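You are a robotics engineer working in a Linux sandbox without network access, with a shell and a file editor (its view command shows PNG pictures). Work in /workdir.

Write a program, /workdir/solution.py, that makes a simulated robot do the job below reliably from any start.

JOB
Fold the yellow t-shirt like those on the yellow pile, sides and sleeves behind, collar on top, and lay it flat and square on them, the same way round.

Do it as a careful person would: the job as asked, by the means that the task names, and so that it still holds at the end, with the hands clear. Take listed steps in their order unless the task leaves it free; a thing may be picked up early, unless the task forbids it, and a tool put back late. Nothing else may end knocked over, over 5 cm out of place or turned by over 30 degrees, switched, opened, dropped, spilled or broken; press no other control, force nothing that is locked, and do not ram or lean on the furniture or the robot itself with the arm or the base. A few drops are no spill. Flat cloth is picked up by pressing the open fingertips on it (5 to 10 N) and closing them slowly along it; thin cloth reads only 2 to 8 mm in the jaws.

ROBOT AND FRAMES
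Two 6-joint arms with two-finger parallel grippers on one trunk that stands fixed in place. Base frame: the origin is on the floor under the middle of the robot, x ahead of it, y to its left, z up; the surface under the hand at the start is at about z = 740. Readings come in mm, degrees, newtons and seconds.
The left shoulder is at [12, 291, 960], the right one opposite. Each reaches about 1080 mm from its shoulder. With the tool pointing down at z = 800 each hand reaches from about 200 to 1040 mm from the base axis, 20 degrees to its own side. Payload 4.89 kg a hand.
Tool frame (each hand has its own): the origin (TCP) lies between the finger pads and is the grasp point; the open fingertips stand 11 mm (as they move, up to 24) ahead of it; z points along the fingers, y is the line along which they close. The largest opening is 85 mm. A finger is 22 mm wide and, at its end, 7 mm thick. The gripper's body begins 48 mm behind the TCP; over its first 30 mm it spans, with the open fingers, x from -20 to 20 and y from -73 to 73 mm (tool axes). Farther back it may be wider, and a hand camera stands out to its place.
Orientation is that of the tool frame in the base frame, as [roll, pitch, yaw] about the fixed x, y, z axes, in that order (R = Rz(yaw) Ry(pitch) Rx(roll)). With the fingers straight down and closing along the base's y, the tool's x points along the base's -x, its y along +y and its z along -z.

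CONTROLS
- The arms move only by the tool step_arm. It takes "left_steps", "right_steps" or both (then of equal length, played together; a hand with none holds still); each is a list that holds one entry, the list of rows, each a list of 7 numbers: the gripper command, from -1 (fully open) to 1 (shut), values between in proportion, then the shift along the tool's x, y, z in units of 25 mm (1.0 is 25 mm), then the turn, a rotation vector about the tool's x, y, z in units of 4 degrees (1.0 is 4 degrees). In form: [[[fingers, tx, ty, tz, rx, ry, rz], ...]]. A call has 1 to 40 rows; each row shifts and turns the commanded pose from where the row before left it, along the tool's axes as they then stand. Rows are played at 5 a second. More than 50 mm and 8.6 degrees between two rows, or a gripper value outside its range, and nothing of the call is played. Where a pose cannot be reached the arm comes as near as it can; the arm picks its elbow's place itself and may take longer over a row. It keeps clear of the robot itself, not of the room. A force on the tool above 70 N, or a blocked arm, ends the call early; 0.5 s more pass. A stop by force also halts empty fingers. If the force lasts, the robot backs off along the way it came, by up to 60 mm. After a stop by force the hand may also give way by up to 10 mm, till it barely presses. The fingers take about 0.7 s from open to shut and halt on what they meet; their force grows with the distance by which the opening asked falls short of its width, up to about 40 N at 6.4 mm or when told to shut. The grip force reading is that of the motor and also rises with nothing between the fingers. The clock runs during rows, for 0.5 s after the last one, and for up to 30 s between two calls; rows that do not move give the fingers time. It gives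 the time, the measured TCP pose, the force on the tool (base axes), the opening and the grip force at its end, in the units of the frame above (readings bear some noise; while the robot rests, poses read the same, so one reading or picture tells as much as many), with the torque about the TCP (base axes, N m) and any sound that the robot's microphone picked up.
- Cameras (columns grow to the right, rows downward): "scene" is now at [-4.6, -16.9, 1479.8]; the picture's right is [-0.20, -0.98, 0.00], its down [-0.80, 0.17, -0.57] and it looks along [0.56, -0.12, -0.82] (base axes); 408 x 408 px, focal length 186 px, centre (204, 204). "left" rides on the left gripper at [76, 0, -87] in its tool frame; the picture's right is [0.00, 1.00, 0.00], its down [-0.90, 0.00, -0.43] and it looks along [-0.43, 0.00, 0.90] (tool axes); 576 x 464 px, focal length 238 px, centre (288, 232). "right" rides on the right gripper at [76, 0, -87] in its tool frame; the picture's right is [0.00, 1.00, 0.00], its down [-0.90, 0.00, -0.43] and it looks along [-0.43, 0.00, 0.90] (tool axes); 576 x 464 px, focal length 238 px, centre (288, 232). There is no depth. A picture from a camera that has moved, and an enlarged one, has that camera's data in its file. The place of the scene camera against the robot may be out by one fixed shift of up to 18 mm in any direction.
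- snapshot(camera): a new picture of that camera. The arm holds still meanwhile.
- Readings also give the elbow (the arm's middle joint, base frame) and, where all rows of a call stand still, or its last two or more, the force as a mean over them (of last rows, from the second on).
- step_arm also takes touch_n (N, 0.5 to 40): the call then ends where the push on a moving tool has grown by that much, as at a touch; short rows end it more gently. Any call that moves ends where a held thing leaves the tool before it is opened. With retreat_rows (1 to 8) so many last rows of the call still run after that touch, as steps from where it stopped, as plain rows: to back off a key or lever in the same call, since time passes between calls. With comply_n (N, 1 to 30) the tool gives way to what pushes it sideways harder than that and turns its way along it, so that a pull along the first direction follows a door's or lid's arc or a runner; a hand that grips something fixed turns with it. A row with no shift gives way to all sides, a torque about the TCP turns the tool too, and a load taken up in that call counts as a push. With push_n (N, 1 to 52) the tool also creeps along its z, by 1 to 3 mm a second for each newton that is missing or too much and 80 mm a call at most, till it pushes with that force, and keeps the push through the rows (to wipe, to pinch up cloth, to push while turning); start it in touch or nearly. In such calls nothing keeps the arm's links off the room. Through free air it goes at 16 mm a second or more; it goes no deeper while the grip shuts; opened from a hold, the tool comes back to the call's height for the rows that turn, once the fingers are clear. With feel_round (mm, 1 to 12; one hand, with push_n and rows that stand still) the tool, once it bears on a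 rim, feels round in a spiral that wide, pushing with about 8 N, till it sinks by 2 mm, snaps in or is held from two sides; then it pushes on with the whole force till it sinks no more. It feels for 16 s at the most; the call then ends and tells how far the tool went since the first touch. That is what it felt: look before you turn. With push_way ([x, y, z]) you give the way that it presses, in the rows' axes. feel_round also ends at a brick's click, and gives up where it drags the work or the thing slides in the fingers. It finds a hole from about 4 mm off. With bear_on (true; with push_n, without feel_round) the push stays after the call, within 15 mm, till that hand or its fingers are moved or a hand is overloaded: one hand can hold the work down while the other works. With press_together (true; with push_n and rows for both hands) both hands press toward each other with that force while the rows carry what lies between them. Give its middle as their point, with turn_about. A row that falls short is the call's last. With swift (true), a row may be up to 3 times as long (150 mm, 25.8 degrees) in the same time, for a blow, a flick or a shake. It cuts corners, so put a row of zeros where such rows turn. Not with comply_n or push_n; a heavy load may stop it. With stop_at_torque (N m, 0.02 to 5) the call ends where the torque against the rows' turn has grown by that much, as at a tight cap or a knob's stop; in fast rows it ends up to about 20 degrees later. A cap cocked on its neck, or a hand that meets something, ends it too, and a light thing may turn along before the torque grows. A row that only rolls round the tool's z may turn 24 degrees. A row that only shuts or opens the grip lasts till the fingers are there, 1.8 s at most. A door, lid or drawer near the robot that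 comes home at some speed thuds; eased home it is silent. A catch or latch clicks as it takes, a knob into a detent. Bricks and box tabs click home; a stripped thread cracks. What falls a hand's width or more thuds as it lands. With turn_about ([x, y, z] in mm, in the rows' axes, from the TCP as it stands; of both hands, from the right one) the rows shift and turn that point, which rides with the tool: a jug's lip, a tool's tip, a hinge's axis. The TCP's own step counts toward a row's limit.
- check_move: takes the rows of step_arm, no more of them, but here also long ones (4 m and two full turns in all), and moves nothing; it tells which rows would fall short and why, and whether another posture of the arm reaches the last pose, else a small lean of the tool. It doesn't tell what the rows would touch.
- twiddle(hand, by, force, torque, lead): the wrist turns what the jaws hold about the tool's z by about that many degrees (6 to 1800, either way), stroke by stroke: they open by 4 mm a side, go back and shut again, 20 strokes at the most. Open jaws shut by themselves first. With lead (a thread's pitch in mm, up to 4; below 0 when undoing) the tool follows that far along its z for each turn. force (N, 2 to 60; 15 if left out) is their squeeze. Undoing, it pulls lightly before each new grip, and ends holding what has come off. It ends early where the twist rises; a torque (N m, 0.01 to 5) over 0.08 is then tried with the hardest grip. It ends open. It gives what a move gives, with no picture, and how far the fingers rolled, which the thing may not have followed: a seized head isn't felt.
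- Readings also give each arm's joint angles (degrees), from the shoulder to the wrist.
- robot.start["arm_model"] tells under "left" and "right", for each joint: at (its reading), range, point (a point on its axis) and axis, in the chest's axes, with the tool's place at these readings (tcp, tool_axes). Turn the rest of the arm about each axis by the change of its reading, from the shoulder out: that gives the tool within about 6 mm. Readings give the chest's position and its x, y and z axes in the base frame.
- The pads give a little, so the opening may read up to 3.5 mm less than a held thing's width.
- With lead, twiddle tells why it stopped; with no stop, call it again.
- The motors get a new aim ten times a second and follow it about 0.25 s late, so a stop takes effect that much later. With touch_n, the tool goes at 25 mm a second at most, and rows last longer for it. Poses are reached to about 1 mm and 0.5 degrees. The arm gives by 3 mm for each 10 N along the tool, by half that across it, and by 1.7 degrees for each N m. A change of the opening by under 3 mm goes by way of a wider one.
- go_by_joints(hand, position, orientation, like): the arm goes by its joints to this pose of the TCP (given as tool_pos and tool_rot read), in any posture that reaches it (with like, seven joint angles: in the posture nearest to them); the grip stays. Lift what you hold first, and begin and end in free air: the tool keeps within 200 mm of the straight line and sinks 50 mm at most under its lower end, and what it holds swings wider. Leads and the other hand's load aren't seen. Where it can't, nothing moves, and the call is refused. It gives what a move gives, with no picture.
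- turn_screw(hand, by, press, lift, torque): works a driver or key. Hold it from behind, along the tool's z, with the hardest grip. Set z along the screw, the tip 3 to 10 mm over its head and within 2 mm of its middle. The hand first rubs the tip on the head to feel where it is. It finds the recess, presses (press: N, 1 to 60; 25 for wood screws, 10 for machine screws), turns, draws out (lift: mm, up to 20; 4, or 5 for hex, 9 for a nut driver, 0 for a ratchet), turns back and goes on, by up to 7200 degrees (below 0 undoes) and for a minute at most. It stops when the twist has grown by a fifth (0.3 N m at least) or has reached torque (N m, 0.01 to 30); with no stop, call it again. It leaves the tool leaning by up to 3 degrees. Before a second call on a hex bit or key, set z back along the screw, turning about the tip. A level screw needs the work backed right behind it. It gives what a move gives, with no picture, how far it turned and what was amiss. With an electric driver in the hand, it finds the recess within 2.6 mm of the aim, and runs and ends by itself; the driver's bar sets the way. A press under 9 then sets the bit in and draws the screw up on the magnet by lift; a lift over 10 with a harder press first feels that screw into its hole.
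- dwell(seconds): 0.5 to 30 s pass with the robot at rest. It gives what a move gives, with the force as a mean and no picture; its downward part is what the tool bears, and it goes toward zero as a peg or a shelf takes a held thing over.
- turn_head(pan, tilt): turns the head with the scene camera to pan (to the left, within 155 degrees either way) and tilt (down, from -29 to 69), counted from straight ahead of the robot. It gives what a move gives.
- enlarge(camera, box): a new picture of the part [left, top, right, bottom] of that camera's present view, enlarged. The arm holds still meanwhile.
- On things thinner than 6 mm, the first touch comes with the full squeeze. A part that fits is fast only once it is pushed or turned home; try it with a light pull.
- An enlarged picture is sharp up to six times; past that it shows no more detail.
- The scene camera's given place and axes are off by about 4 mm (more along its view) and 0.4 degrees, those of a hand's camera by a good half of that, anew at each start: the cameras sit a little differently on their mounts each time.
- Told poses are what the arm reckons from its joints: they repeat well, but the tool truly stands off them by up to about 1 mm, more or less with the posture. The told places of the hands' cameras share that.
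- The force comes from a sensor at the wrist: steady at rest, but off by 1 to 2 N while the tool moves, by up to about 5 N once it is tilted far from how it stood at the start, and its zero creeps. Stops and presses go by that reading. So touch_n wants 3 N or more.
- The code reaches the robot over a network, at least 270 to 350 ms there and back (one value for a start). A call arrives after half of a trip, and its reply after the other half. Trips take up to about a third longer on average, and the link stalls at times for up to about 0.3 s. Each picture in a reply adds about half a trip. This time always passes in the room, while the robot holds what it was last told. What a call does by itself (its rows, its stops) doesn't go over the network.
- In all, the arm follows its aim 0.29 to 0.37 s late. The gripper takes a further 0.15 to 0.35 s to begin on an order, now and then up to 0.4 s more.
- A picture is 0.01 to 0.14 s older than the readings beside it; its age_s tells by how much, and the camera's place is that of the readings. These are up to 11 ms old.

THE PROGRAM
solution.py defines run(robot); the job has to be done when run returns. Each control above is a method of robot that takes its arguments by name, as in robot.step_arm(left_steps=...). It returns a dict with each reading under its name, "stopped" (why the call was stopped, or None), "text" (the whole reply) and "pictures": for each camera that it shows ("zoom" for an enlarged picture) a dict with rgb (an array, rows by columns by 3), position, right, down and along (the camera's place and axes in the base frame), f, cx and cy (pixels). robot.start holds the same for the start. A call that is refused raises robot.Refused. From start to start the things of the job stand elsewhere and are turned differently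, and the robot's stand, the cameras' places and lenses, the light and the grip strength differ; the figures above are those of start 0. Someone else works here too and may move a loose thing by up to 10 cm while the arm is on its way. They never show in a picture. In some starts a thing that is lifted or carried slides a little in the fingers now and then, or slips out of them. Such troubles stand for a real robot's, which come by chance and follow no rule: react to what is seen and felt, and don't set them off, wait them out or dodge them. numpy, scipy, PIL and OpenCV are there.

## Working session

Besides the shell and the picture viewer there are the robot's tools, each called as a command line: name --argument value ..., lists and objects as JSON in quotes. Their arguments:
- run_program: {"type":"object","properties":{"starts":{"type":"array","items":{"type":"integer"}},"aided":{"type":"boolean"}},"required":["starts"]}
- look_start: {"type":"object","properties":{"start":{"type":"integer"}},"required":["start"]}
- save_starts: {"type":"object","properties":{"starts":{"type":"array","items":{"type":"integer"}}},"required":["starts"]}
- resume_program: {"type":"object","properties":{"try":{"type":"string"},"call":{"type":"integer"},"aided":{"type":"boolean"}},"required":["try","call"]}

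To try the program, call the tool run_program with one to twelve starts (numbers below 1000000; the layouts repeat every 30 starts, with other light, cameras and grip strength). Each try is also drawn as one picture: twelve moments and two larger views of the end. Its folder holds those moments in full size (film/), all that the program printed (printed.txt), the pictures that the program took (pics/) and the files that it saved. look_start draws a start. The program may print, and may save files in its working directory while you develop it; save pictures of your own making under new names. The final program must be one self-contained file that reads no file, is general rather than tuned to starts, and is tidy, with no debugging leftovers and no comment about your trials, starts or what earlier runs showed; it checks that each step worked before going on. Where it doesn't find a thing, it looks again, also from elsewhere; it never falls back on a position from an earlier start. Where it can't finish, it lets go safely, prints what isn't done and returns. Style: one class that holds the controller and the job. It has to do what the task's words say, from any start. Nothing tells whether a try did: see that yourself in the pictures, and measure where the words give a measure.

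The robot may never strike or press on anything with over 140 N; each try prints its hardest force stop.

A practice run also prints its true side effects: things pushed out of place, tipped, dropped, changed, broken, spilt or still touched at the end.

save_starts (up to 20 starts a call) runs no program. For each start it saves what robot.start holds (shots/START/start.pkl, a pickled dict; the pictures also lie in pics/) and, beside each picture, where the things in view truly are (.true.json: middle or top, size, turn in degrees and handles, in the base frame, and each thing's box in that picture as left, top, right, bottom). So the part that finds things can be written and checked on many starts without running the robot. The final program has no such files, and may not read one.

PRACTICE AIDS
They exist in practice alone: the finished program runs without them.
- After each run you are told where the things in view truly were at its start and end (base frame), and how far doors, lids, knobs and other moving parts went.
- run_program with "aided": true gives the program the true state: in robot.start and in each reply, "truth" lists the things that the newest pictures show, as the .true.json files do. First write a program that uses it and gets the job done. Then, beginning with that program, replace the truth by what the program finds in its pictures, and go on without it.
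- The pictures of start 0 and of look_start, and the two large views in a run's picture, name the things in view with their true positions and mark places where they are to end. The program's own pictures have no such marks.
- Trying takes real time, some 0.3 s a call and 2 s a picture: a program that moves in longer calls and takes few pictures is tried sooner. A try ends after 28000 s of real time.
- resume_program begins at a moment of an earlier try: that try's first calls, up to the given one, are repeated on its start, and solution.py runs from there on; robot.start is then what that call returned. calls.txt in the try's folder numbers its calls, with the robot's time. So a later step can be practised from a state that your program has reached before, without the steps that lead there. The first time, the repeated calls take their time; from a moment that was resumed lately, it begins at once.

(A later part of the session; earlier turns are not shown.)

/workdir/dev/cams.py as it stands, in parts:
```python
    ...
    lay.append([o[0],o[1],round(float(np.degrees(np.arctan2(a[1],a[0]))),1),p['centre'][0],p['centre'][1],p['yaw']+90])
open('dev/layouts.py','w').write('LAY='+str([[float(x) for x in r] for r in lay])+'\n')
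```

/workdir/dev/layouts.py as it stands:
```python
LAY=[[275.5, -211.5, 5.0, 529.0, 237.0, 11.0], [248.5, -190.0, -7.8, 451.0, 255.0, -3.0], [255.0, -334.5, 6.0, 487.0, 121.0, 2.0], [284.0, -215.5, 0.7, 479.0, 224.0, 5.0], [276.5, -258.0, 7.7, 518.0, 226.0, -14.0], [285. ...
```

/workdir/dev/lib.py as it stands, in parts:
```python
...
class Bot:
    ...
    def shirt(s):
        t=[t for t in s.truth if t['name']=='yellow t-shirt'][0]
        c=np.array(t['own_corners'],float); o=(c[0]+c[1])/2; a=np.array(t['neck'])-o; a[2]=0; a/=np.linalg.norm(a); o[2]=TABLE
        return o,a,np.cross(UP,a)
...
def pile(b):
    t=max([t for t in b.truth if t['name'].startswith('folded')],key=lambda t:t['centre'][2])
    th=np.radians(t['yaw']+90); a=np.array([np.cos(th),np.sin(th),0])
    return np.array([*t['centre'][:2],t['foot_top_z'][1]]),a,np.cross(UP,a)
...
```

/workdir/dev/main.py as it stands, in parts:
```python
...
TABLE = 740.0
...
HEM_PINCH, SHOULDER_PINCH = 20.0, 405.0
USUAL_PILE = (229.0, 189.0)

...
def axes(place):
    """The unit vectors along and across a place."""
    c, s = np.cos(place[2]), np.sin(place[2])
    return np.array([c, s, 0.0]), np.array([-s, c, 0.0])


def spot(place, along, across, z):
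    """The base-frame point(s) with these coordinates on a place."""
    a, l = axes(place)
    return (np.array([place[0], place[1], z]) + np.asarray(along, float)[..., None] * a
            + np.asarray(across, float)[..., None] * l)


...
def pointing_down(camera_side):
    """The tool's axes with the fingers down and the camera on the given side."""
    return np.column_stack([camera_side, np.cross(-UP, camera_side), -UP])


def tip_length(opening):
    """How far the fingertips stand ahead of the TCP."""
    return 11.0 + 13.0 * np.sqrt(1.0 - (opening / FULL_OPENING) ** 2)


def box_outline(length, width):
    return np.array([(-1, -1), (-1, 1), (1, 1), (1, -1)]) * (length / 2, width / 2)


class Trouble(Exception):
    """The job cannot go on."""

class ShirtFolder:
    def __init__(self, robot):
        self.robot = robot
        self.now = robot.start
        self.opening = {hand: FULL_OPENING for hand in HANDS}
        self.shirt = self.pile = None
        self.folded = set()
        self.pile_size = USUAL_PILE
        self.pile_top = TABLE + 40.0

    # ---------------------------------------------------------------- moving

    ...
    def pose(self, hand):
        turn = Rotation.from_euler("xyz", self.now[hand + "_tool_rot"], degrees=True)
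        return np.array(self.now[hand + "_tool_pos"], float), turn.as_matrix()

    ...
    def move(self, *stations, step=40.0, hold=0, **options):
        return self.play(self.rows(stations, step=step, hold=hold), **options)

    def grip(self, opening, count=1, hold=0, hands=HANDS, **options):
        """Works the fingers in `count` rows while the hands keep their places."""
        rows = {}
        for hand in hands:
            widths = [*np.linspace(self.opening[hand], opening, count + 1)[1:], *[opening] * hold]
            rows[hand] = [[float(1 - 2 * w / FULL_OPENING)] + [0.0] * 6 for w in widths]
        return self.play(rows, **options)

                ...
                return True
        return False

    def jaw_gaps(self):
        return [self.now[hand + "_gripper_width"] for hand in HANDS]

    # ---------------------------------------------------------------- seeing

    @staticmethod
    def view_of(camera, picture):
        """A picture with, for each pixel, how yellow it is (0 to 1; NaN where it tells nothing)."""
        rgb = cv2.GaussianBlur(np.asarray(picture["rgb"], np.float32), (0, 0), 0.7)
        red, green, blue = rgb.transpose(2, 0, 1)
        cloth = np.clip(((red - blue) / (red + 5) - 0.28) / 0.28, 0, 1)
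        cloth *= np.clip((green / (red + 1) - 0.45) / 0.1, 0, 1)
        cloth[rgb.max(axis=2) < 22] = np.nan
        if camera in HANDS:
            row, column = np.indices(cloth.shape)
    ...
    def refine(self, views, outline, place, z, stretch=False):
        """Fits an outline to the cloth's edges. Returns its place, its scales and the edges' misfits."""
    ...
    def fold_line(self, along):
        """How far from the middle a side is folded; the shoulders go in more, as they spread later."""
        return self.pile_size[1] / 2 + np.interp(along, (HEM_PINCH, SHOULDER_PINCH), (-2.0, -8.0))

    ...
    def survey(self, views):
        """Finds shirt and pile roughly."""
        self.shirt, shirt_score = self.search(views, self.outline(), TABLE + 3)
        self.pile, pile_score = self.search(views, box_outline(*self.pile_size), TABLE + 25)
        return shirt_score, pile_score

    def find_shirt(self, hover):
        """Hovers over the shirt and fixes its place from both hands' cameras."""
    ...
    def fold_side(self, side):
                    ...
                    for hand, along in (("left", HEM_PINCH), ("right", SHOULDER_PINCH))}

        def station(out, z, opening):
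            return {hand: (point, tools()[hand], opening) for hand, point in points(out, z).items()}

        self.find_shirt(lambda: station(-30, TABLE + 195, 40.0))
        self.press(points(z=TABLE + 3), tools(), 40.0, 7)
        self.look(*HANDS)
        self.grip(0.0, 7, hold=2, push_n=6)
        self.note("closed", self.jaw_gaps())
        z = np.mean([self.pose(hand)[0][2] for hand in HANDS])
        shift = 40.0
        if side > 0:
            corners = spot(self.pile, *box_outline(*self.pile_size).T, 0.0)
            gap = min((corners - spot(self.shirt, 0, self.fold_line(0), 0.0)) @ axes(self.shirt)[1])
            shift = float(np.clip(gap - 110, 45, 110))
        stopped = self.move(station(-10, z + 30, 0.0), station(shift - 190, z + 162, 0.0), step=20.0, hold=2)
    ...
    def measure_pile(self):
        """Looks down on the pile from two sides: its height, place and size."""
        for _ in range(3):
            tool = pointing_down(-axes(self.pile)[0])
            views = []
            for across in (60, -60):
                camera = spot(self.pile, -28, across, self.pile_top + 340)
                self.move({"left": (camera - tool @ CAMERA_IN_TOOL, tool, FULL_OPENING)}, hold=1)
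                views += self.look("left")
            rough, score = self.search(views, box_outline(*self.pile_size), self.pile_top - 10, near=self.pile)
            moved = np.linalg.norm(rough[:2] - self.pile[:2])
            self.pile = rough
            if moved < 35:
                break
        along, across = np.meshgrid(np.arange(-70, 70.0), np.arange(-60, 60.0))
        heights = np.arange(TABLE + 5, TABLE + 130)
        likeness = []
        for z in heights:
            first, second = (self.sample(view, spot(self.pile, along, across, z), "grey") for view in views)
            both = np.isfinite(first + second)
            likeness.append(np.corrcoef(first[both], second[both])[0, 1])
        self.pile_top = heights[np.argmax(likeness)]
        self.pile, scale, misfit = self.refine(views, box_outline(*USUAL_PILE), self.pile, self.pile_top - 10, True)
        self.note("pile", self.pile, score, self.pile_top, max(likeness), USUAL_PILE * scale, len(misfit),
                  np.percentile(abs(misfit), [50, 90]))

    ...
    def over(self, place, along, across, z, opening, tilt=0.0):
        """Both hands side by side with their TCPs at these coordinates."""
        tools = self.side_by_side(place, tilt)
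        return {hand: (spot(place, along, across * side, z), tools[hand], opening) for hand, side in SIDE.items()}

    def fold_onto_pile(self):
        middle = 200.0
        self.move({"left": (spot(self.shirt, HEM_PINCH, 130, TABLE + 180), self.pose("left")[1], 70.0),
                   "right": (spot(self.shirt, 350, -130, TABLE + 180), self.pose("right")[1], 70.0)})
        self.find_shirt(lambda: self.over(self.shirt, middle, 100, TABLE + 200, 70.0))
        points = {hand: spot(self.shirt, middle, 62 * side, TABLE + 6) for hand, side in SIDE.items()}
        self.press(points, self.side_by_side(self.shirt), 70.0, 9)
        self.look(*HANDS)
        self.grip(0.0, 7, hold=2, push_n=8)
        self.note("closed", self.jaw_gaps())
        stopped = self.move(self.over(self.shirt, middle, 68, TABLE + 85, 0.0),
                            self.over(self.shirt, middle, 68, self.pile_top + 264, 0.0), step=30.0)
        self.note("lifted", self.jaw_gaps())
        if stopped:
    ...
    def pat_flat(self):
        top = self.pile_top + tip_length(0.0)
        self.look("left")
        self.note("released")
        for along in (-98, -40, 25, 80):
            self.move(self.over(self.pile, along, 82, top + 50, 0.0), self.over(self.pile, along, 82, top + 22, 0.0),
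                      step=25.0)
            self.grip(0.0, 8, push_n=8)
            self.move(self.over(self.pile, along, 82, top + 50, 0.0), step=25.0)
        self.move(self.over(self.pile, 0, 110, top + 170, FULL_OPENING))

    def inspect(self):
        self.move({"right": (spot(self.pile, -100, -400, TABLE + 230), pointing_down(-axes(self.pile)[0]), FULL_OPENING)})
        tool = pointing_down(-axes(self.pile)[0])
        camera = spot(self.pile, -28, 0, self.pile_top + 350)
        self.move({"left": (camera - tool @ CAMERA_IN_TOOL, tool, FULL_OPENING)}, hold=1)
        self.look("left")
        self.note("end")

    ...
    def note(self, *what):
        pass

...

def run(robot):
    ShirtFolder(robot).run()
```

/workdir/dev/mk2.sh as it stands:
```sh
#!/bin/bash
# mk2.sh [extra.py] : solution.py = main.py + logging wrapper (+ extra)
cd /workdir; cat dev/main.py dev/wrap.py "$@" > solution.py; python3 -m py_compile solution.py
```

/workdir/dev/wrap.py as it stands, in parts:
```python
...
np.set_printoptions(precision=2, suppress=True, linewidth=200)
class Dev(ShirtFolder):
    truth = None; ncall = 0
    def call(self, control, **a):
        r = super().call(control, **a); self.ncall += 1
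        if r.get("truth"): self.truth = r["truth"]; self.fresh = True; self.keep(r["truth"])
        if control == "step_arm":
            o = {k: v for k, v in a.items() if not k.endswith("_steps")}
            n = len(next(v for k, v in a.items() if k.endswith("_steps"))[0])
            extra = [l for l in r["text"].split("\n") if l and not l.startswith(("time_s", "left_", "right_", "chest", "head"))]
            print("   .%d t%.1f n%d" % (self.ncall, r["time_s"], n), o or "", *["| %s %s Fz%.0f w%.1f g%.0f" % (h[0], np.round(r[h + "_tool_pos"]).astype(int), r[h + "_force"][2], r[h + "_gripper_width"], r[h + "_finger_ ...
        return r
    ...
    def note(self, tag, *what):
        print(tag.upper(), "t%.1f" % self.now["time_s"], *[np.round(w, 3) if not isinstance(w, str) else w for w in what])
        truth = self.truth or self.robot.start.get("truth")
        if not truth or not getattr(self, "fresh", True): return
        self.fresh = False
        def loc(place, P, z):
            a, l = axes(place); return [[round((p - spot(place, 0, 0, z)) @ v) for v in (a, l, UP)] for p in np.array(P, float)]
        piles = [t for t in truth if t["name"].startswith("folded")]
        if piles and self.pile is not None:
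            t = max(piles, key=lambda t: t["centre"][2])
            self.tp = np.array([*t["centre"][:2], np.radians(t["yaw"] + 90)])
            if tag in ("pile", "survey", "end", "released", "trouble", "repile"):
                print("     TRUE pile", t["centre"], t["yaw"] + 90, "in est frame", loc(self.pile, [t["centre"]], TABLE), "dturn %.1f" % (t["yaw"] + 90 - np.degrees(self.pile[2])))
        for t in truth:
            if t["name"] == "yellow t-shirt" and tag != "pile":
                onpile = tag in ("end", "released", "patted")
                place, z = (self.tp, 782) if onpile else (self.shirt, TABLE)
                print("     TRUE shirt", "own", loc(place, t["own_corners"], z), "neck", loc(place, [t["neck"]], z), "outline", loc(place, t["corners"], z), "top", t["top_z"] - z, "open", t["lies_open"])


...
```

```bash
cd /workdir; ls runs/014_start3; sed 's/\["left joints.*//; s/\["right joints.*//' runs/014_start3/printed.txt | head -75; for s in 18 8; do echo; grep -v '^   \.' runs/014_start$s/printed.txt; done
```

```text
calls.txt
film
film.png
pics
printed.txt
solution.py
truth.jsonl
SURVEY t0.0 [ 287. -215.    0.] [480.  220.    0.1] [0.88 0.71]
     TRUE pile [479.0, 224.0, 771.0] 5.0 in est frame [[-1, 4, 31]] dturn -1.0
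     TRUE shirt own [[-5, 166, 2], [-1, -167, 2], [346, -249, 3], [339, 256, 3]] neck [[431, 5, 2]] outline [[-5, 166, 2], [-1, -167, 2], [346, -249, 3], [339, 256, 3]] top 9.0 open 1.0
   .1 t2.8 n9  | l [ 521  284 1033] Fz0 w85.1 g0 | r [ 429 -444  998] Fz0 w85.1 g0  
   .3 t5.0 n4  | l [ 534  166 1033] Fz-0 w85.1 g0 | r [ 429 -444  998] Fz0 w85.1 g0  
PILE t5.0 [475.41 225.61   0.09] 0.728 777.0 0.797 [213.21 183.15] 184 [1.83 5.98]
     TRUE pile [479.0, 224.0, 771.0] 5.0 in est frame [[3, -2, 31]] dturn -0.0
   .5 t9.1 n12  | l [ 307 -153  934] Fz-1 w40.0 g0 | r [ 692 -158  935] Fz0 w40.3 g0  
SHIRT t9.1 [ 285.65 -215.76    0.01] 0.684 148 [0.87 3.16] 5.322
     TRUE shirt own [[-1, 167, 2], [-2, -166, 2], [344, -253, 3], [344, 252, 3]] neck [[432, 0, 2]] outline [[-1, 167, 2], [-2, -166, 2], [344, -253, 3], [344, 252, 3]] top 9.0 open 1.0
   .8 t12.3 n5  | l [ 305 -123  783] Fz1 w40.0 g0 | r [ 690 -124  783] Fz0 w40.3 g0  
   .9 t14.6 n5 {'touch_n': 6} | l [ 305 -124  765] Fz1 w40.0 g0 | r [ 689 -124  765] Fz2 w40.3 g0 STOP stopped in row 5 (left hand): the force on the tool changed by as much as was asked; the commanded pose now lies on the row's line, as far along as the tool got 
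   .10 t16.3 n4 {'push_n': 7} | l [ 305 -124  765] Fz5 w40.3 g1 | r [ 689 -124  765] Fz6 w40.7 g1  
   .13 t30.3 n9 {'push_n': 6} | l [ 305 -124  767] Fz4 w3.3 g30 | r [ 690 -124  766] Fz7 w3.7 g30  
CLOSED t30.3 [3.3 3.7]
     TRUE shirt own [[-2, 147, 2], [-1, -149, 2], [346, -235, 2], [350, 235, 2]] neck [[433, 19, 2]] outline [[-2, 147, 2], [-1, -149, 2], [346, -235, 2], [350, 235, 2]] top 22.0 open 0.97
   .14 t33.7 n12  | l [ 306 -204  926] Fz-0 w3.3 g30 | r [ 691 -205  927] Fz-0 w3.7 g30  
LIFTED t33.7 110.0 [3.3 3.7]
     TRUE shirt own [[-2, 19, 105], [0, -119, 2], [344, -213, 2], [346, 16, 17]] neck [[432, -12, 95]] outline [[0, -119, 2], [344, -213, 2], [447, 0, 148], [-1, 23, 117]] top 179.0 open 0.48
   .15 t38.2 n18  | l [302 -12 773] Fz1 w3.3 g29 | r [688 -13 773] Fz1 w3.7 g30  
LAID t38.2 [3.3 3.7]
     TRUE shirt own [[-2, 159, 2], [-2, -35, 2], [344, -124, 3], [337, 78, 7]] neck [[432, 129, 2]] outline [[-1, 207, 10], [-2, -35, 2], [344, -124, 3], [448, 183, 4]] top 26.0 open 0.77
   .16 t39.9 n2  | l [302 -12 773] Fz0 w30.3 g0 | r [688 -13 773] Fz1 w30.3 g0  
   .17 t41.7 n4  | l [303 -13 887] Fz-1 w30.3 g0 | r [687 -14 886] Fz-0 w30.3 g0  
   .18 t43.8 n6  | l [ 304 -168  935] Fz-1 w40.3 g0 | r [ 689 -157  936] Fz1 w40.3 g0  
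SHIRT t43.8 [285.13 -82.53   0.  ] 0.662 127 [2.29 4.67] 23.271
     TRUE shirt own [[-2, 24, 2], [-2, -169, 2], [345, -254, 2], [337, -52, 7]] neck [[430, -1, 2]] outline [[-1, 86, 14], [-2, -169, 2], [345, -254, 2], [420, 83, 8]] top 20.0 open 0.78
   .21 t47.0 n5  | l [ 306 -175  784] Fz0 w40.3 g0 | r [ 691 -168  783] Fz1 w40.3 g0  
   .22 t49.2 n5 {'touch_n': 6} | l [ 306 -175  766] Fz2 w40.3 g0 | r [ 691 -168  765] Fz2 w40.3 g0 STOP stopped in row 5 (right hand): the force on the tool changed by as much as was asked; the commanded pose now lies on the row's line, as far along as the tool got 
   .23 t51.0 n4 {'push_n': 7} | l [ 306 -175  765] Fz7 w40.3 g1 | r [ 691 -168  765] Fz6 w40.7 g0  
   .26 t61.3 n9 {'push_n': 6} | l [ 306 -175  767] Fz6 w6.7 g4 | r [ 691 -167  766] Fz7 w3.3 g30  
CLOSED t61.3 [6.7 3.3]
     TRUE shirt own [[-2, 21, 2], [-1, -151, 2], [351, -238, 3], [337, -65, 8]] neck [[430, -19, 2]] outline [[0, 77, 7], [-1, -151, 2], [351, -238, 3], [417, 75, 4]] top 21.0 open 0.71
   .27 t65.0 n14  | l [305 -25 926] Fz-0 w3.3 g30 | r [690 -19 927] Fz-0 w3.3 g30  
LIFTED t65.0 40.0 [3.3 3.3]
     TRUE shirt own [[-2, 21, 2], [-2, 46, 105], [346, 34, 15], [339, -66, 7]] neck [[428, 61, 92]] outline [[0, 91, 3], [-2, 21, 2], [347, -60, 3], [444, 70, 39]] top 177.0 open 0.27
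   .28 t69.6 n18  | l [ 305 -216  773] Fz-0 w3.3 g30 | r [ 691 -208  773] Fz1 w3.3 g30  
LAID t69.6 [3.3 3.3]
     TRUE shirt own [[-1, -26, 2], [-1, -97, 1], [340, -6, 5], [340, -105, 1]] neck [[428, -58, 2]] outline [[-2, 32, 5], [4, -144, 1], [430, -126, 7], [415, 38, 4]] top 24.0 open 0.52
   .29 t71.5 n2  | l [ 305 -216  773] Fz-1 w30.3 g0 | r [ 691 -208  773] Fz0 w30.3 g0  
   .30 t73.3 n4  | l [ 306 -215  886] Fz-1 w30.3 g0 | r [ 690 -208  887] Fz-0 w30.3 g0  
   .31 t75.5 n6  | l [305   8 920] Fz-1 w70.7 g0 | r [ 636 -251  920] Fz-0 w69.9 g0  
   .32 t79.0 n13  | l [485 -23 939] Fz-1 w70.7 g0 | r [ 486 -221  940] Fz1 w69.9 g0  
SHIRT t79.0 [ 278.86 -139.5     0.01] 0.868 147 [1.48 4.71] 18.141
     TRUE shirt own [[5, 30, 2], [5, -41, 1], [346, 50, 5], [345, -50, 1]] neck [[433, -3, 2]] outline [[5, 88, 5], [8, -93, 22], [424, -84, 20], [422, 92, 4]] top 23.0 open 0.53
   .35 t81.9 n5  | l [479 -70 782] Fz-0 w70.7 g0 | r [ 479 -206  782] Fz0 w69.9 g0  
   .36 t83.8 n5 {'touch_n': 6} | l [478 -73 762] Fz3 w70.7 g0 | r [ 480 -202  762] Fz3 w69.9 g1  
   .37 t86.7 n4 {'push_n': 9} | l [478 -74 761] Fz8 w70.7 g3 | r [ 480 -202  761] Fz8 w70.7 g2  
   .40 t93.0 n9 {'push_n': 8} | l [478 -73 769] Fz8 w8.5 g23 | r [ 480 -203  770] Fz9 w8.1 g20  
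CLOSED t93.0 [8.5 8.1]
     TRUE shirt own [[41, 47, 2], [39, -49, 2], [314, 48, 5], [314, -52, 1]] neck [[401, -4, 2]] outline [[48, 102, 10], [43, -101, 10], [392, -85, 20], [389, 92, 4]] top 37.0 open 0.45
   .41 t96.0 n10  | l [ 479  -69 1037] Fz-2 w8.1 g23 | r [ 479 -206 1038] Fz-1 w8.1 g20  
LIFTED t96.0 [8.1 8.1]
     TRUE shirt own [[189, 50, 112], [179, -50, 111], [215, 34, 135], [186, -26, 137]] neck [[226, -11, 70]] outline [[157, 92, 123], [146, -88, 123], [245, -96, 86], [228, 86, 92]] top 304.0 open 0.1
   .43 t100.0 n14  | l [ 567  303 1040] Fz-1 w8.1 g23 | r [ 581  167 1042] Fz-0 w8.1 g20  
CARRIED t100.0 0 [8.1 8.1]
     TRUE shirt own [[282, 420, 115], [286, 320, 115], [311, 407, 139], [288, 344, 141]] neck [[326, 363, 74]] outline [[249, 459, 126], [256, 280, 127], [349, 279, 90], [320, 459, 96]] top 308.0 open 0.1
   .46 t105.5 n18  | l [384 286 820] Fz2 w8.1 g22 | r [396 150 820] Fz2 w8.1 g20  
ON PILE t105.5 [8.1 8.1]
     TRUE shirt own [[243, 419, 43], [232, 304, 50], [241, 401, 52], [224, 337, 49]] neck [[314, 363, 43]] outline [[96, 442, 51], [117, 264, 43], [306, 268, 43], [286, 470, 39]] top 88.0 open 0.3
   .47 t107.4 n2  | l [384 287 820] Fz0 w30.0 g0 | r [395 148 820] Fz0 w30.0 g0  
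   .48 t108.8 n2  | l [358 283 870] Fz-1 w30.0 g0 | r [371 149 871] Fz-0 w30.0 g0  
RELEASED t108.8
     TRUE pile [479.0, 224.0, 771.0] 5.0 in est frame [[3, -2, 31]] dturn -0.0
     TRUE shirt own [[44, 54, 1], [26, -58, 8], [40, 37, 8], [20, -26, 6]] neck [[111, -7, 1]] outline [[-124, 88, 28], [-121, -81, 32], [95, -102, 0], [90, 102, -4]] top 43.0 open 0.32
   .50 t111.0 n4  | l [370 299 824] Fz-0 w0.0 g23 | r [385 135 823] Fz2 w0.0 g24  
   .51 t113.5 n8 {'push_n': 8} | l [371 297 812] Fz6 w0.0 g23 | r [385 137 813] Fz4 w0.0 g23  
   .52 t114.8 n2  | l [370 298 848] Fz-1 w0.0 g23 | r [385 136 850] Fz-0 w0.0 g23  
   .53 t116.8 n5  | l [429 304 823] Fz0 w0.0 g23 | r [442 141 823] Fz1 w0.0 g23  
   .54 t119.4 n8 {'push_n': 8} | l [430 301 814] Fz7 w0.0 g23 | r [443 142 813] Fz7 w0.0 g23  
   .55 t120.8 n2  | l [428 304 848] Fz-1 w0.0 g23 | r [443 140 849] Fz-0 w0.0 g23  
   .56 t122.7 n5  | l [493 309 823] Fz-1 w0.0 g23 | r [507 147 823] Fz1 w0.0 g24  
   .57 t125.2 n8 {'push_n': 8} | l [493 308 814] Fz8 w0.0 g23 | r [508 148 814] Fz6 w0.0 g24  
   .58 t126.5 n2  | l [493 309 848] Fz-2 w0.0 g23 | r [507 146 849] Fz-0 w0.0 g23  
   .59 t128.4 n5  | l [548 314 823] Fz-1 w0.0 g23 | r [562 151 823] Fz0 w0.0 g23  

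SURVEY t0.0 [ 347. -220.    0.] [665.   230.    -0.47] [0.81 0.8 ]
     TRUE pile [656.0, 227.0, 771.0] -24.0 in est frame [[-7, -7, 31]] dturn 3.0
     TRUE shirt own [[-20, 163, 2], [-9, -169, 2], [340, -244, 3], [324, 260, 3]] neck [[420, 11, 2]] outline [[-20, 163, 2], [-9, -169, 2], [340, -244, 3], [324, 260, 3]] top 9.0 open 1.0
PILE t5.3 [650.63 229.46  -0.41] 0.726 774.0 0.933 [214.13 183.94] 184 [1.62 6.24]
     TRUE pile [656.0, 227.0, 771.0] -24.0 in est frame [[6, 0, 31]] dturn -0.7
SHIRT t9.7 [ 333.37 -223.71    0.03] 0.671 152 [1.78 3.53] 17.234
     TRUE shirt own [[-1, 167, 2], [-1, -165, 2], [346, -252, 3], [346, 253, 3]] neck [[434, 1, 2]] outline [[-1, 167, 2], [-1, -165, 2], [346, -252, 3], [346, 253, 3]] top 9.0 open 1.0
CLOSED t26.8 [3.5 5.6]
     TRUE shirt own [[-1, 148, 2], [1, -148, 2], [347, -235, 2], [350, 236, 3]] neck [[434, 19, 2]] outline [[-1, 148, 2], [1, -148, 2], [347, -235, 2], [350, 236, 3]] top 22.0 open 0.97
LIFTED t30.2 105.888 [3.5 5.2]
     TRUE shirt own [[-2, 17, 106], [0, -121, 2], [344, -218, 2], [346, 12, 13]] neck [[435, -21, 96]] outline [[0, -121, 2], [344, -218, 2], [448, -7, 149], [-1, 19, 117]] top 176.0 open 0.49
LAID t34.9 [3.5 5.2]
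     TRUE shirt own [[-2, 154, 2], [-2, -40, 2], [345, -130, 3], [333, 58, 1]] neck [[433, 123, 2]] outline [[0, 202, 1], [-2, -40, 2], [345, -130, 3], [450, 176, 7]] top 25.0 open 0.77
SHIRT t41.0 [329.35 -99.94   0.04] 0.677 128 [1.45 3.1 ] 19.207
     TRUE shirt own [[0, 29, 2], [-1, -164, 2], [344, -254, 2], [332, -67, 1]] neck [[433, -2, 2]] outline [[3, 89, 17], [-1, -164, 2], [344, -254, 2], [429, 75, 15]] top 20.0 open 0.78
CLOSED t57.6 [4.5 4.9]
     TRUE shirt own [[-2, 22, 2], [-2, -148, 3], [349, -239, 3], [334, -77, 1]] neck [[432, -20, 2]] outline [[2, 79, 10], [-2, -148, 3], [349, -239, 3], [425, 66, 10]] top 24.0 open 0.71
LIFTED t61.4 40.0 [3.8 4.5]
     TRUE shirt own [[-2, 23, 2], [-2, 42, 110], [342, 41, 13], [334, -77, 1]] neck [[431, 60, 84]] outline [[2, 93, 5], [-2, 23, 2], [334, -77, 1], [446, 67, 36]] top 174.0 open 0.27
LAID t66.0 [4.5 4.5]
     TRUE shirt own [[0, -27, 2], [-3, -90, 2], [340, -1, 6], [336, -110, 1]] neck [[429, -54, 2]] outline [[1, 34, 17], [1, -136, 10], [431, -125, 5], [418, 35, 4]] top 23.0 open 0.51
SHIRT t75.4 [ 326.89 -152.78    0.04] 0.878 147 [1.41 5.23] 13.437
     TRUE shirt own [[5, 25, 2], [5, -27, 1], [344, 49, 6], [340, -61, 1]] neck [[433, -6, 2]] outline [[6, 88, 15], [5, -91, 13], [422, -91, 16], [427, 81, 10]] top 24.0 open 0.52
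CLOSED t87.5 [8.8 8. ]
     TRUE shirt own [[37, 28, 2], [36, -30, 1], [313, 49, 6], [310, -60, 1]] neck [[402, -5, 2]] outline [[41, 91, 15], [38, -92, 15], [391, -90, 17], [391, 86, 3]] top 36.0 open 0.45
LIFTED t90.5 [8.8 7.3]
     TRUE shirt own [[189, 39, 105], [199, -69, 93], [210, 51, 149], [177, -10, 123]] neck [[214, -4, 67]] outline [[168, 88, 113], [169, -89, 105], [235, -90, 80], [239, 89, 82]] top 300.0 open 0.08
CARRIED t94.7 0 [8.4 7.3]
     TRUE shirt own [[438, 365, 109], [401, 263, 97], [463, 367, 153], [408, 327, 126]] neck [[449, 314, 71]] outline [[365, 260, 108], [425, 228, 84], [511, 387, 89], [444, 418, 117]] top 305.0 open 0.09
ON PILE t100.2 [8.8 7.3]
     TRUE shirt own [[412, 382, 51], [356, 257, 52], [397, 399, 62], [371, 340, 48]] neck [[444, 317, 43]] outline [[222, 320, 49], [399, 239, 51], [474, 421, 44], [300, 491, 52]] top 83.0 open 0.29
RELEASED t104.4
     TRUE pile [656.0, 227.0, 771.0] -24.0 in est frame [[6, 0, 31]] dturn -0.7
     TRUE shirt own [[53, 44, 8], [59, -92, 9], [32, 55, 20], [34, -11, 6]] neck [[110, 1, 1]] outline [[-118, -84, 24], [105, -89, 7], [89, 107, 1], [-119, 89, 16]] top 32.0 open 0.32
END t137.8
     TRUE pile [656.0, 227.0, 771.0] -24.0 in est frame [[6, 0, 31]] dturn -0.7
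     TRUE shirt own [[54, 45, 7], [59, -94, 8], [34, 56, 18], [35, -10, 6]] neck [[111, 4, 1]] outline [[-110, -92, 9], [106, -85, 8], [90, 111, 0], [-123, 90, 8]] top 30.0 open 0.33

SURVEY t0.0 [ 282.31 -288.33   -0.05] [525.   115.     0.26] [0.81 0.76]
     TRUE pile [519.0, 115.0, 771.0] 18.0 in est frame [[-6, 2, 31]] dturn 3.0
     TRUE shirt own [[-3, 162, 2], [1, -171, 2], [348, -253, 3], [342, 252, 3]] neck [[433, 1, 2]] outline [[1, -171, 2], [348, -253, 3], [342, 252, 3], [-3, 162, 2]] top 9.0 open 1.0
PILE t4.8 [516.24 113.2    0.33] 0.695 768.0 0.926 [213.89 183.75] 184 [1.67 6.12]
     TRUE pile [519.0, 115.0, 771.0] 18.0 in est frame [[3, 1, 31]] dturn -0.8
SHIRT t9.0 [ 281.57 -289.86   -0.03] 0.676 147 [0.92 3.33] 6.159
     TRUE shirt own [[1, 164, 2], [-2, -169, 2], [345, -257, 3], [347, 247, 3]] neck [[434, -5, 2]] outline [[-2, -169, 2], [345, -257, 3], [347, 247, 3], [1, 164, 2]] top 9.0 open 1.0
CLOSED t27.4 [5.2 4.8]
     TRUE shirt own [[0, 141, 4], [2, -154, 2], [348, -238, 2], [352, 232, 2]] neck [[435, 15, 2]] outline [[2, -154, 2], [348, -238, 2], [352, 232, 2], [0, 141, 4]] top 23.0 open 0.97
LIFTED t31.0 79.431 [3.6 3.2]
     TRUE shirt own [[-1, -15, 118], [3, -152, 2], [348, -238, 2], [348, -10, 18]] neck [[434, -41, 92]] outline [[3, -152, 2], [338, -246, 3], [448, -32, 146], [1, -10, 153]] top 177.0 open 0.49
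LAID t35.5 [3.6 3.2]
     TRUE shirt own [[2, 128, 2], [6, -79, 2], [355, -159, 3], [341, 38, 1]] neck [[436, 96, 2]] outline [[6, -79, 2], [355, -159, 3], [451, 150, 3], [1, 172, 5]] top 25.0 open 0.78
SHIRT t41.9 [ 287.16 -203.34    0.  ] 0.659 127 [2.08 5.46] 22.339
     TRUE shirt own [[3, 38, 2], [-2, -166, 2], [344, -258, 2], [337, -62, 1]] neck [[433, -6, 2]] outline [[-2, -166, 2], [344, -258, 2], [423, 79, 15], [7, 92, 11]] top 22.0 open 0.8
CLOSED t59.7 [3.6 4.4]
     TRUE shirt own [[2, 39, 2], [-1, -149, 6], [348, -241, 3], [337, -71, 1]] neck [[432, -27, 2]] outline [[-1, -149, 6], [348, -241, 3], [420, 67, 9], [4, 85, 2]] top 23.0 open 0.72
LIFTED t63.4 40.0 [3.6 4.4]
     TRUE shirt own [[4, 38, 2], [-2, 44, 111], [342, 43, 12], [336, -71, 1]] neck [[431, 57, 100]] outline [[3, 29, 9], [336, -71, 1], [447, 65, 151], [8, 105, 6]] top 177.0 open 0.27
LAID t68.0 [3.6 4.8]
     TRUE shirt own [[2, -4, 2], [-2, -89, 2], [336, 2, 5], [335, -111, 1]] neck [[431, -66, 2]] outline [[4, 43, 2], [0, -136, 11], [448, -119, 4], [419, 29, 7]] top 24.0 open 0.51
SHIRT t77.3 [ 283.44 -256.66   -0.01] 0.88 149 [ 3.58 10.31] 17.28
     TRUE shirt own [[6, 50, 2], [5, -28, 2], [339, 58, 5], [339, -55, 1]] neck [[435, -8, 2]] outline [[7, 96, 2], [5, -93, 10], [451, -62, 3], [422, 86, 6]] top 23.0 open 0.53
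CLOSED t92.6 [8.  6.8]
     TRUE shirt own [[44, 64, 2], [38, -28, 1], [304, 60, 5], [307, -53, 1]] neck [[402, -3, 2]] outline [[39, -90, 14], [399, -77, 16], [387, 91, 7], [50, 110, 4]] top 38.0 open 0.44
LIFTED t95.4 [7.6 6.8]
     TRUE shirt own [[186, 91, 115], [192, -66, 88], [206, 38, 129], [182, -21, 126]] neck [[239, -8, 66]] outline [[146, 113, 140], [170, -89, 101], [252, -86, 75], [235, 96, 81]] top 297.0 open 0.12
CARRIED t99.7 0 [7.6 6.8]
     TRUE shirt own [[280, 487, 119], [341, 339, 92], [320, 443, 132], [315, 380, 131]] neck [[354, 408, 70]] outline [[234, 494, 144], [327, 312, 105], [393, 339, 76], [321, 507, 86]] top 301.0 open 0.11
ON PILE t105.4 [7.6 6.8]
     TRUE shirt own [[219, 481, 29], [309, 296, 54], [262, 423, 53], [266, 364, 49]] neck [[335, 404, 43]] outline [[110, 431, 51], [181, 255, 66], [356, 310, 40], [283, 501, 45]] top 83.0 open 0.3
RELEASED t110.0
     TRUE pile [516.0, 114.0, 771.0] 18.0 in est frame [[0, 1, 31]] dturn -0.8
     TRUE shirt own [[23, 108, -14], [55, -98, 11], [46, 39, 9], [32, -19, 7]] neck [[110, 0, 1]] outline [[-122, 82, 26], [-106, -93, 16], [102, -97, -2], [89, 108, 1]] top 42.0 open 0.33
END t143.1
     TRUE pile [517.0, 114.0, 771.0] 18.0 in est frame [[1, 1, 31]] dturn -0.8
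     TRUE shirt own [[22, 110, -16], [54, -100, 5], [46, 39, 8], [32, -19, 7]] neck [[109, 0, 1]] outline [[-119, 84, 12], [-109, -93, 13], [103, -97, 1], [88, 108, -1]] top 30.0 open 0.33
```

View /workdir/runs/014_start8/film.png

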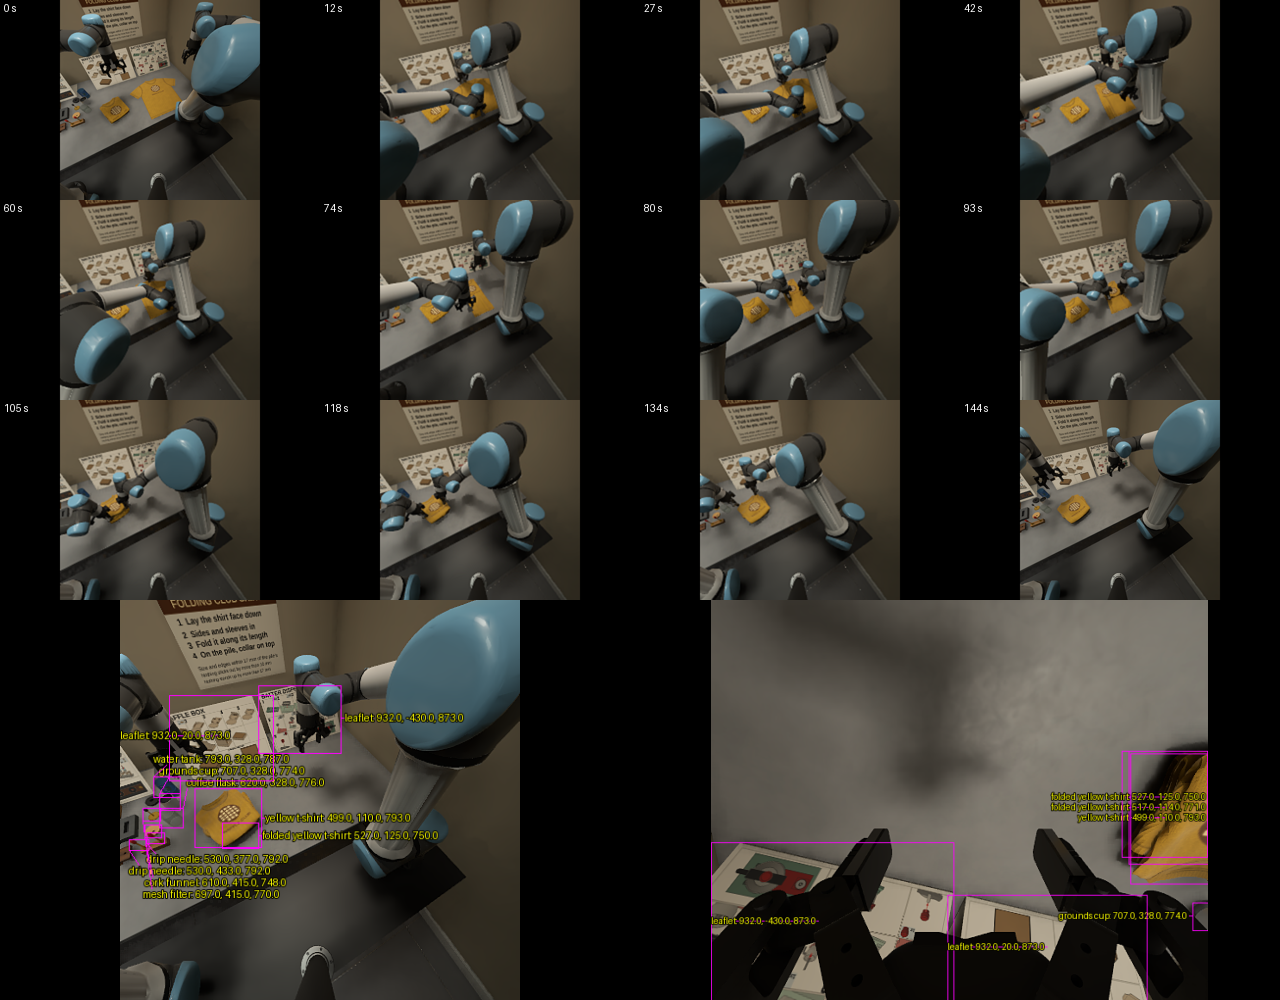

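```bash
cd /workdir; ls runs/014_start3/pics/*.png | xargs -n1 basename | tr '\n' ' '; cat > dev/top.py <<'EOF'
"""top.py: rectified top-down crops. used as module"""
import json,cv2,numpy as np,sys,glob,os
sys.path.insert(0,'/workdir/dev'); from main import *
def load(f):
    d=json.load(open(f[:-4]+'.json')); d['rgb']=cv2.imread(f)[:,:,::-1].copy()
    for k in ('position','right','down','along'): d[k]=np.array(d[k],float)
    return d
def rect(p,place,z,al,ac,res=0.75):
    A,L=np.meshgrid(np.arange(al[1],al[0],-res),np.arange(ac[1],ac[0],-res),indexing='ij')
    P=spot(place,A,L,z); d=P-p['position']; w=d@p['along']
    u=p['cx']+p['f']*(d@p['right'])/w-.5; v=p['cy']+p['f']*(d@p['down'])/w-.5
    im=cv2.remap(p['rgb'][:,:,::-1].copy(),u.astype('f4'),v.astype('f4'),cv2.INTER_CUBIC)
    return im,(lambda a,l:(int((ac[1]-l)/res),int((al[1]-a)/res)))
def truths(run):
    return [json.loads(l) for l in open(run+'/truth.jsonl')]
def truepile(run,last=True):
    ts=[max([t for t in T['things'] if t['name'].startswith('folded')],key=lambda t:t['centre'][2]) for T in truths(run) if any(t['name'].startswith('folded') and t['centre'][2]>765 for t in T['things'])]
    t=ts[-1 if last else 0]; return np.array([*t['centre'][:2],np.radians(t['yaw']+90)])
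def grid(ims,cols,out='/workdir/dev/m.png'):
    h=max(i.shape[0] for i in ims); w=max(i.shape[1] for i in ims)
    ims=[cv2.copyMakeBorder(i,0,h-i.shape[0]+2,0,w-i.shape[1]+2,0) for i in ims]
    while len(ims)%cols: ims.append(np.zeros_like(ims[0]))
    cv2.imwrite(out,np.vstack([np.hstack(ims[i:i+cols]) for i in range(0,len(ims),cols)]))
EOF
cat > dev/t1.py <<'EOF'
from top import *
ims=[]
for run in sorted(glob.glob('/workdir/runs/014_*')):
    fs=sorted(f for f in glob.glob(run+'/pics/*_left.png') if '/000' not in f)
    for f,z,last in ((fs[0],775,False),(fs[1],775,False),(fs[-1],795,True)):
        im,px=rect(load(f),truepile(run,last),z,(-160,160),(-150,150),0.7)
        cv2.rectangle(im,px(114.5,94.5),px(-114.5,-94.5),(255,0,0),1); ims.append(im)
grid(ims,3)
EOF
cd dev; python3 t1.py
```

```text
000_left.png 000_right.png 000_scene.png 002_left.png 004_left.png 007_left.png 008_right.png 013_left.png 014_right.png 024_left.png 025_right.png 030_left.png 031_right.png 042_left.png 043_right.png 048_left.png 050_right.png 057_left.png 058_right.png 063_left.png 083_left.png 
```

View /workdir/dev/m.png

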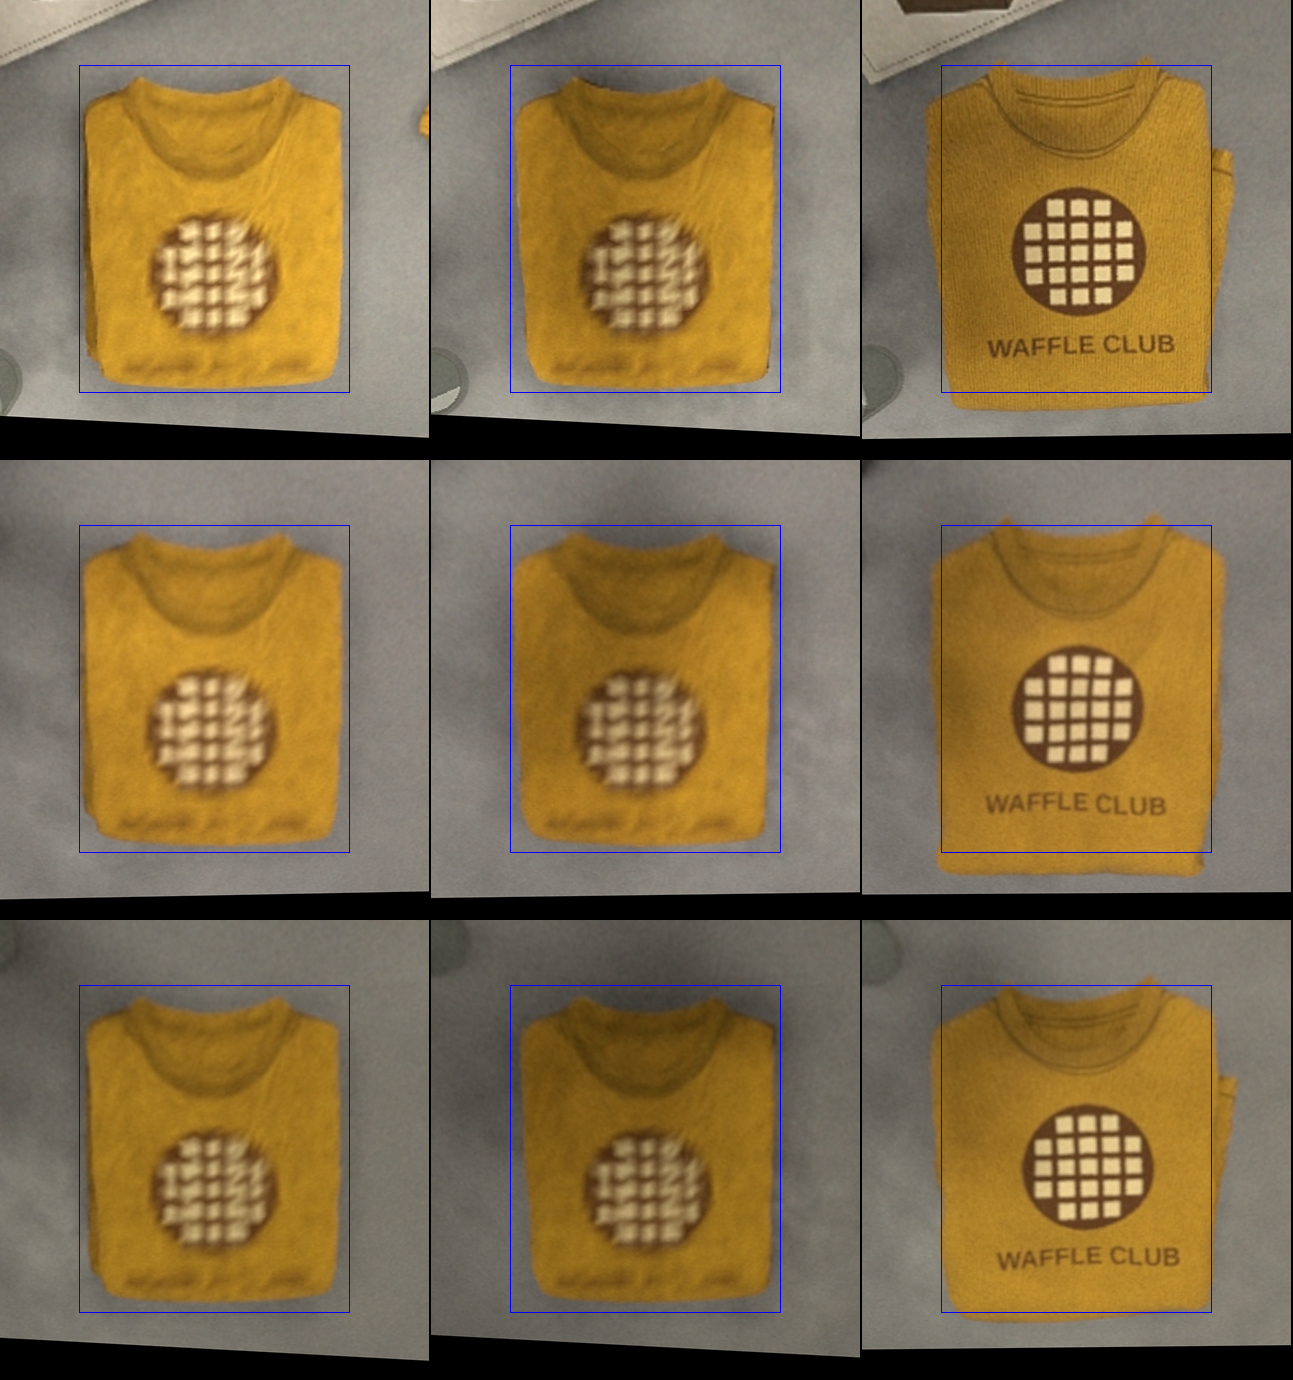

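```bash
cd /workdir/dev && python3 - <<'EOF'
s=open('main.py').read()
s=s.replace('USUAL_PILE = (229.0, 189.0)','NECK_ALONG = 432.0\nUSUAL_PILE = (215.0, 185.0)')
s=s.replace("""        return self.pile_size[1] / 2 + np.interp(along, (HEM_PINCH, SHOULDER_PINCH), (-2.0, -8.0))""",
"""        return self.pile_size[1] / 2 - np.interp(along, (HEM_PINCH, SHOULDER_PINCH), self.allowance)""")
s=s.replace("class ShirtFolder:\n","class ShirtFolder:\n    allowance = (10.0, 10.0)\n\n")
s=s.replace("self.grip(0.0, 7, hold=2, push_n=6)","self.grip(0.0, 4, hold=2, push_n=6)")
a=s.index("        along, across = np.meshgrid(np.arange(-70"); b=s.index("    @staticmethod\n    def side_by_side")
s=s[:a]+'''        tool = pointing_down(-axes(self.pile)[0])
        self.move({"left": (spot(self.pile, 0, 0, TABLE + 140), tool, 0.0)})
        if not self.move({"left": (spot(self.pile, 0, 0, TABLE + 30), tool, 0.0)}, step=5.0, touch_n=4):
            raise Trouble("the pile was not felt where it was seen")
        self.pile_top = self.pose("left")[0][2] - tip_length(0.0)
        self.move({"left": (spot(self.pile, 0, 0, self.pile_top + 130), tool, 0.0)})
        self.pile, scale, misfit = self.refine(views, box_outline(*USUAL_PILE), self.pile, self.pile_top - 14, True)
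        self.pile_size = USUAL_PILE * scale
        self.note("pile", self.pile, score, self.pile_top, self.pile_size, len(misfit),
                  np.percentile(abs(misfit), [50, 90]))

'''+s[b:]
s=s.replace("        middle = 200.0\n","        middle = NECK_ALONG - self.pile_size[0]\n        near_edge = -self.pile_size[0] / 2\n")
s=s.replace("""        points = {hand: spot(self.shirt, middle, 62 * side""","""        self.crease()
        points = {hand: spot(self.shirt, middle, 57 * side""")
s=s.replace("    def fold_onto_pile(self):","    def crease(self):\n        pass\n\n    def fold_onto_pile(self):")
a=s.index("    def fold_onto_pile"); b=s.index("    def inspect")
s=s[:a]+s[a:b].replace(", 68, ",", 63, ").replace("-78,","near_edge + 38,").replace("-86,","near_edge + 30,").replace("-111,","near_edge + 5,").replace("along, 82,","along, 76,").replace("(-98, -40, 25, 80)","(-92, -35, 25, 80)")+s[b:]
open('main.py','w').write(s)
w=open('wrap.py').read()
w=w.replace("class Dev(ShirtFolder):",'''def log(*a):
    with open("log.txt", "a") as f: print(*a, file=f)
class Dev(ShirtFolder):''').replace('print("   .%d','log("   .%d').replace("print(tag.upper()","log(tag.upper()").replace('print("     TRUE','log("     TRUE')
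w=w.replace('"chest", "head"))]','"chest", "head", "left joints", "right joints"))]').replace('"STOP " + r["stopped"] if','"STOP " + r["stopped"].split("; the commanded")[0] if')
w=w.replace("\n\ndef run(robot):","\n"+open('layouts.py').read()+'''
def layout(robot):
    f = ShirtFolder(robot); f.survey([f.view_of(*i) for i in robot.start["pictures"].items()])
    return int(np.argmin([np.hypot(*(f.shirt[:2] - L[:2])) + np.hypot(*(f.pile[:2] - L[3:5])) + 2 * abs(np.degrees(f.pile[2]) - L[5]) + 3 * abs(np.degrees(f.shirt[2]) - L[2]) for L in LAY]))
def run(robot):''')
open('wrap.py','w').write(w)
EOF
cat > x1.py <<'EOF'
class X(Dev):
    def crease(self):
        if self.var != 1: return
        for along in (20, 100, 330, 410):
            y = self.fold_line(along) - 8
            self.move(self.over(self.shirt, along, y, TABLE + 65, 0.0), self.over(self.shirt, along, y, TABLE + 40, 0.0), step=30.0)
            self.grip(0.0, 8, push_n=15)
            self.move(self.over(self.shirt, along, y, TABLE + 65, 0.0), step=25.0)
        self.find_shirt(lambda: self.over(self.shirt, 219, 100, TABLE + 200, 70.0))
def run(robot):
    x = X(robot); x.var = layout(robot) % 3
    x.allowance = [(8., 10.), (8., 10.), (14., 9.)][x.var]
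    print("variant", x.var); log("VARIANT", x.var)
    x.run()
EOF
./mk2.sh dev/x1.py
```

```text
(no output)
```

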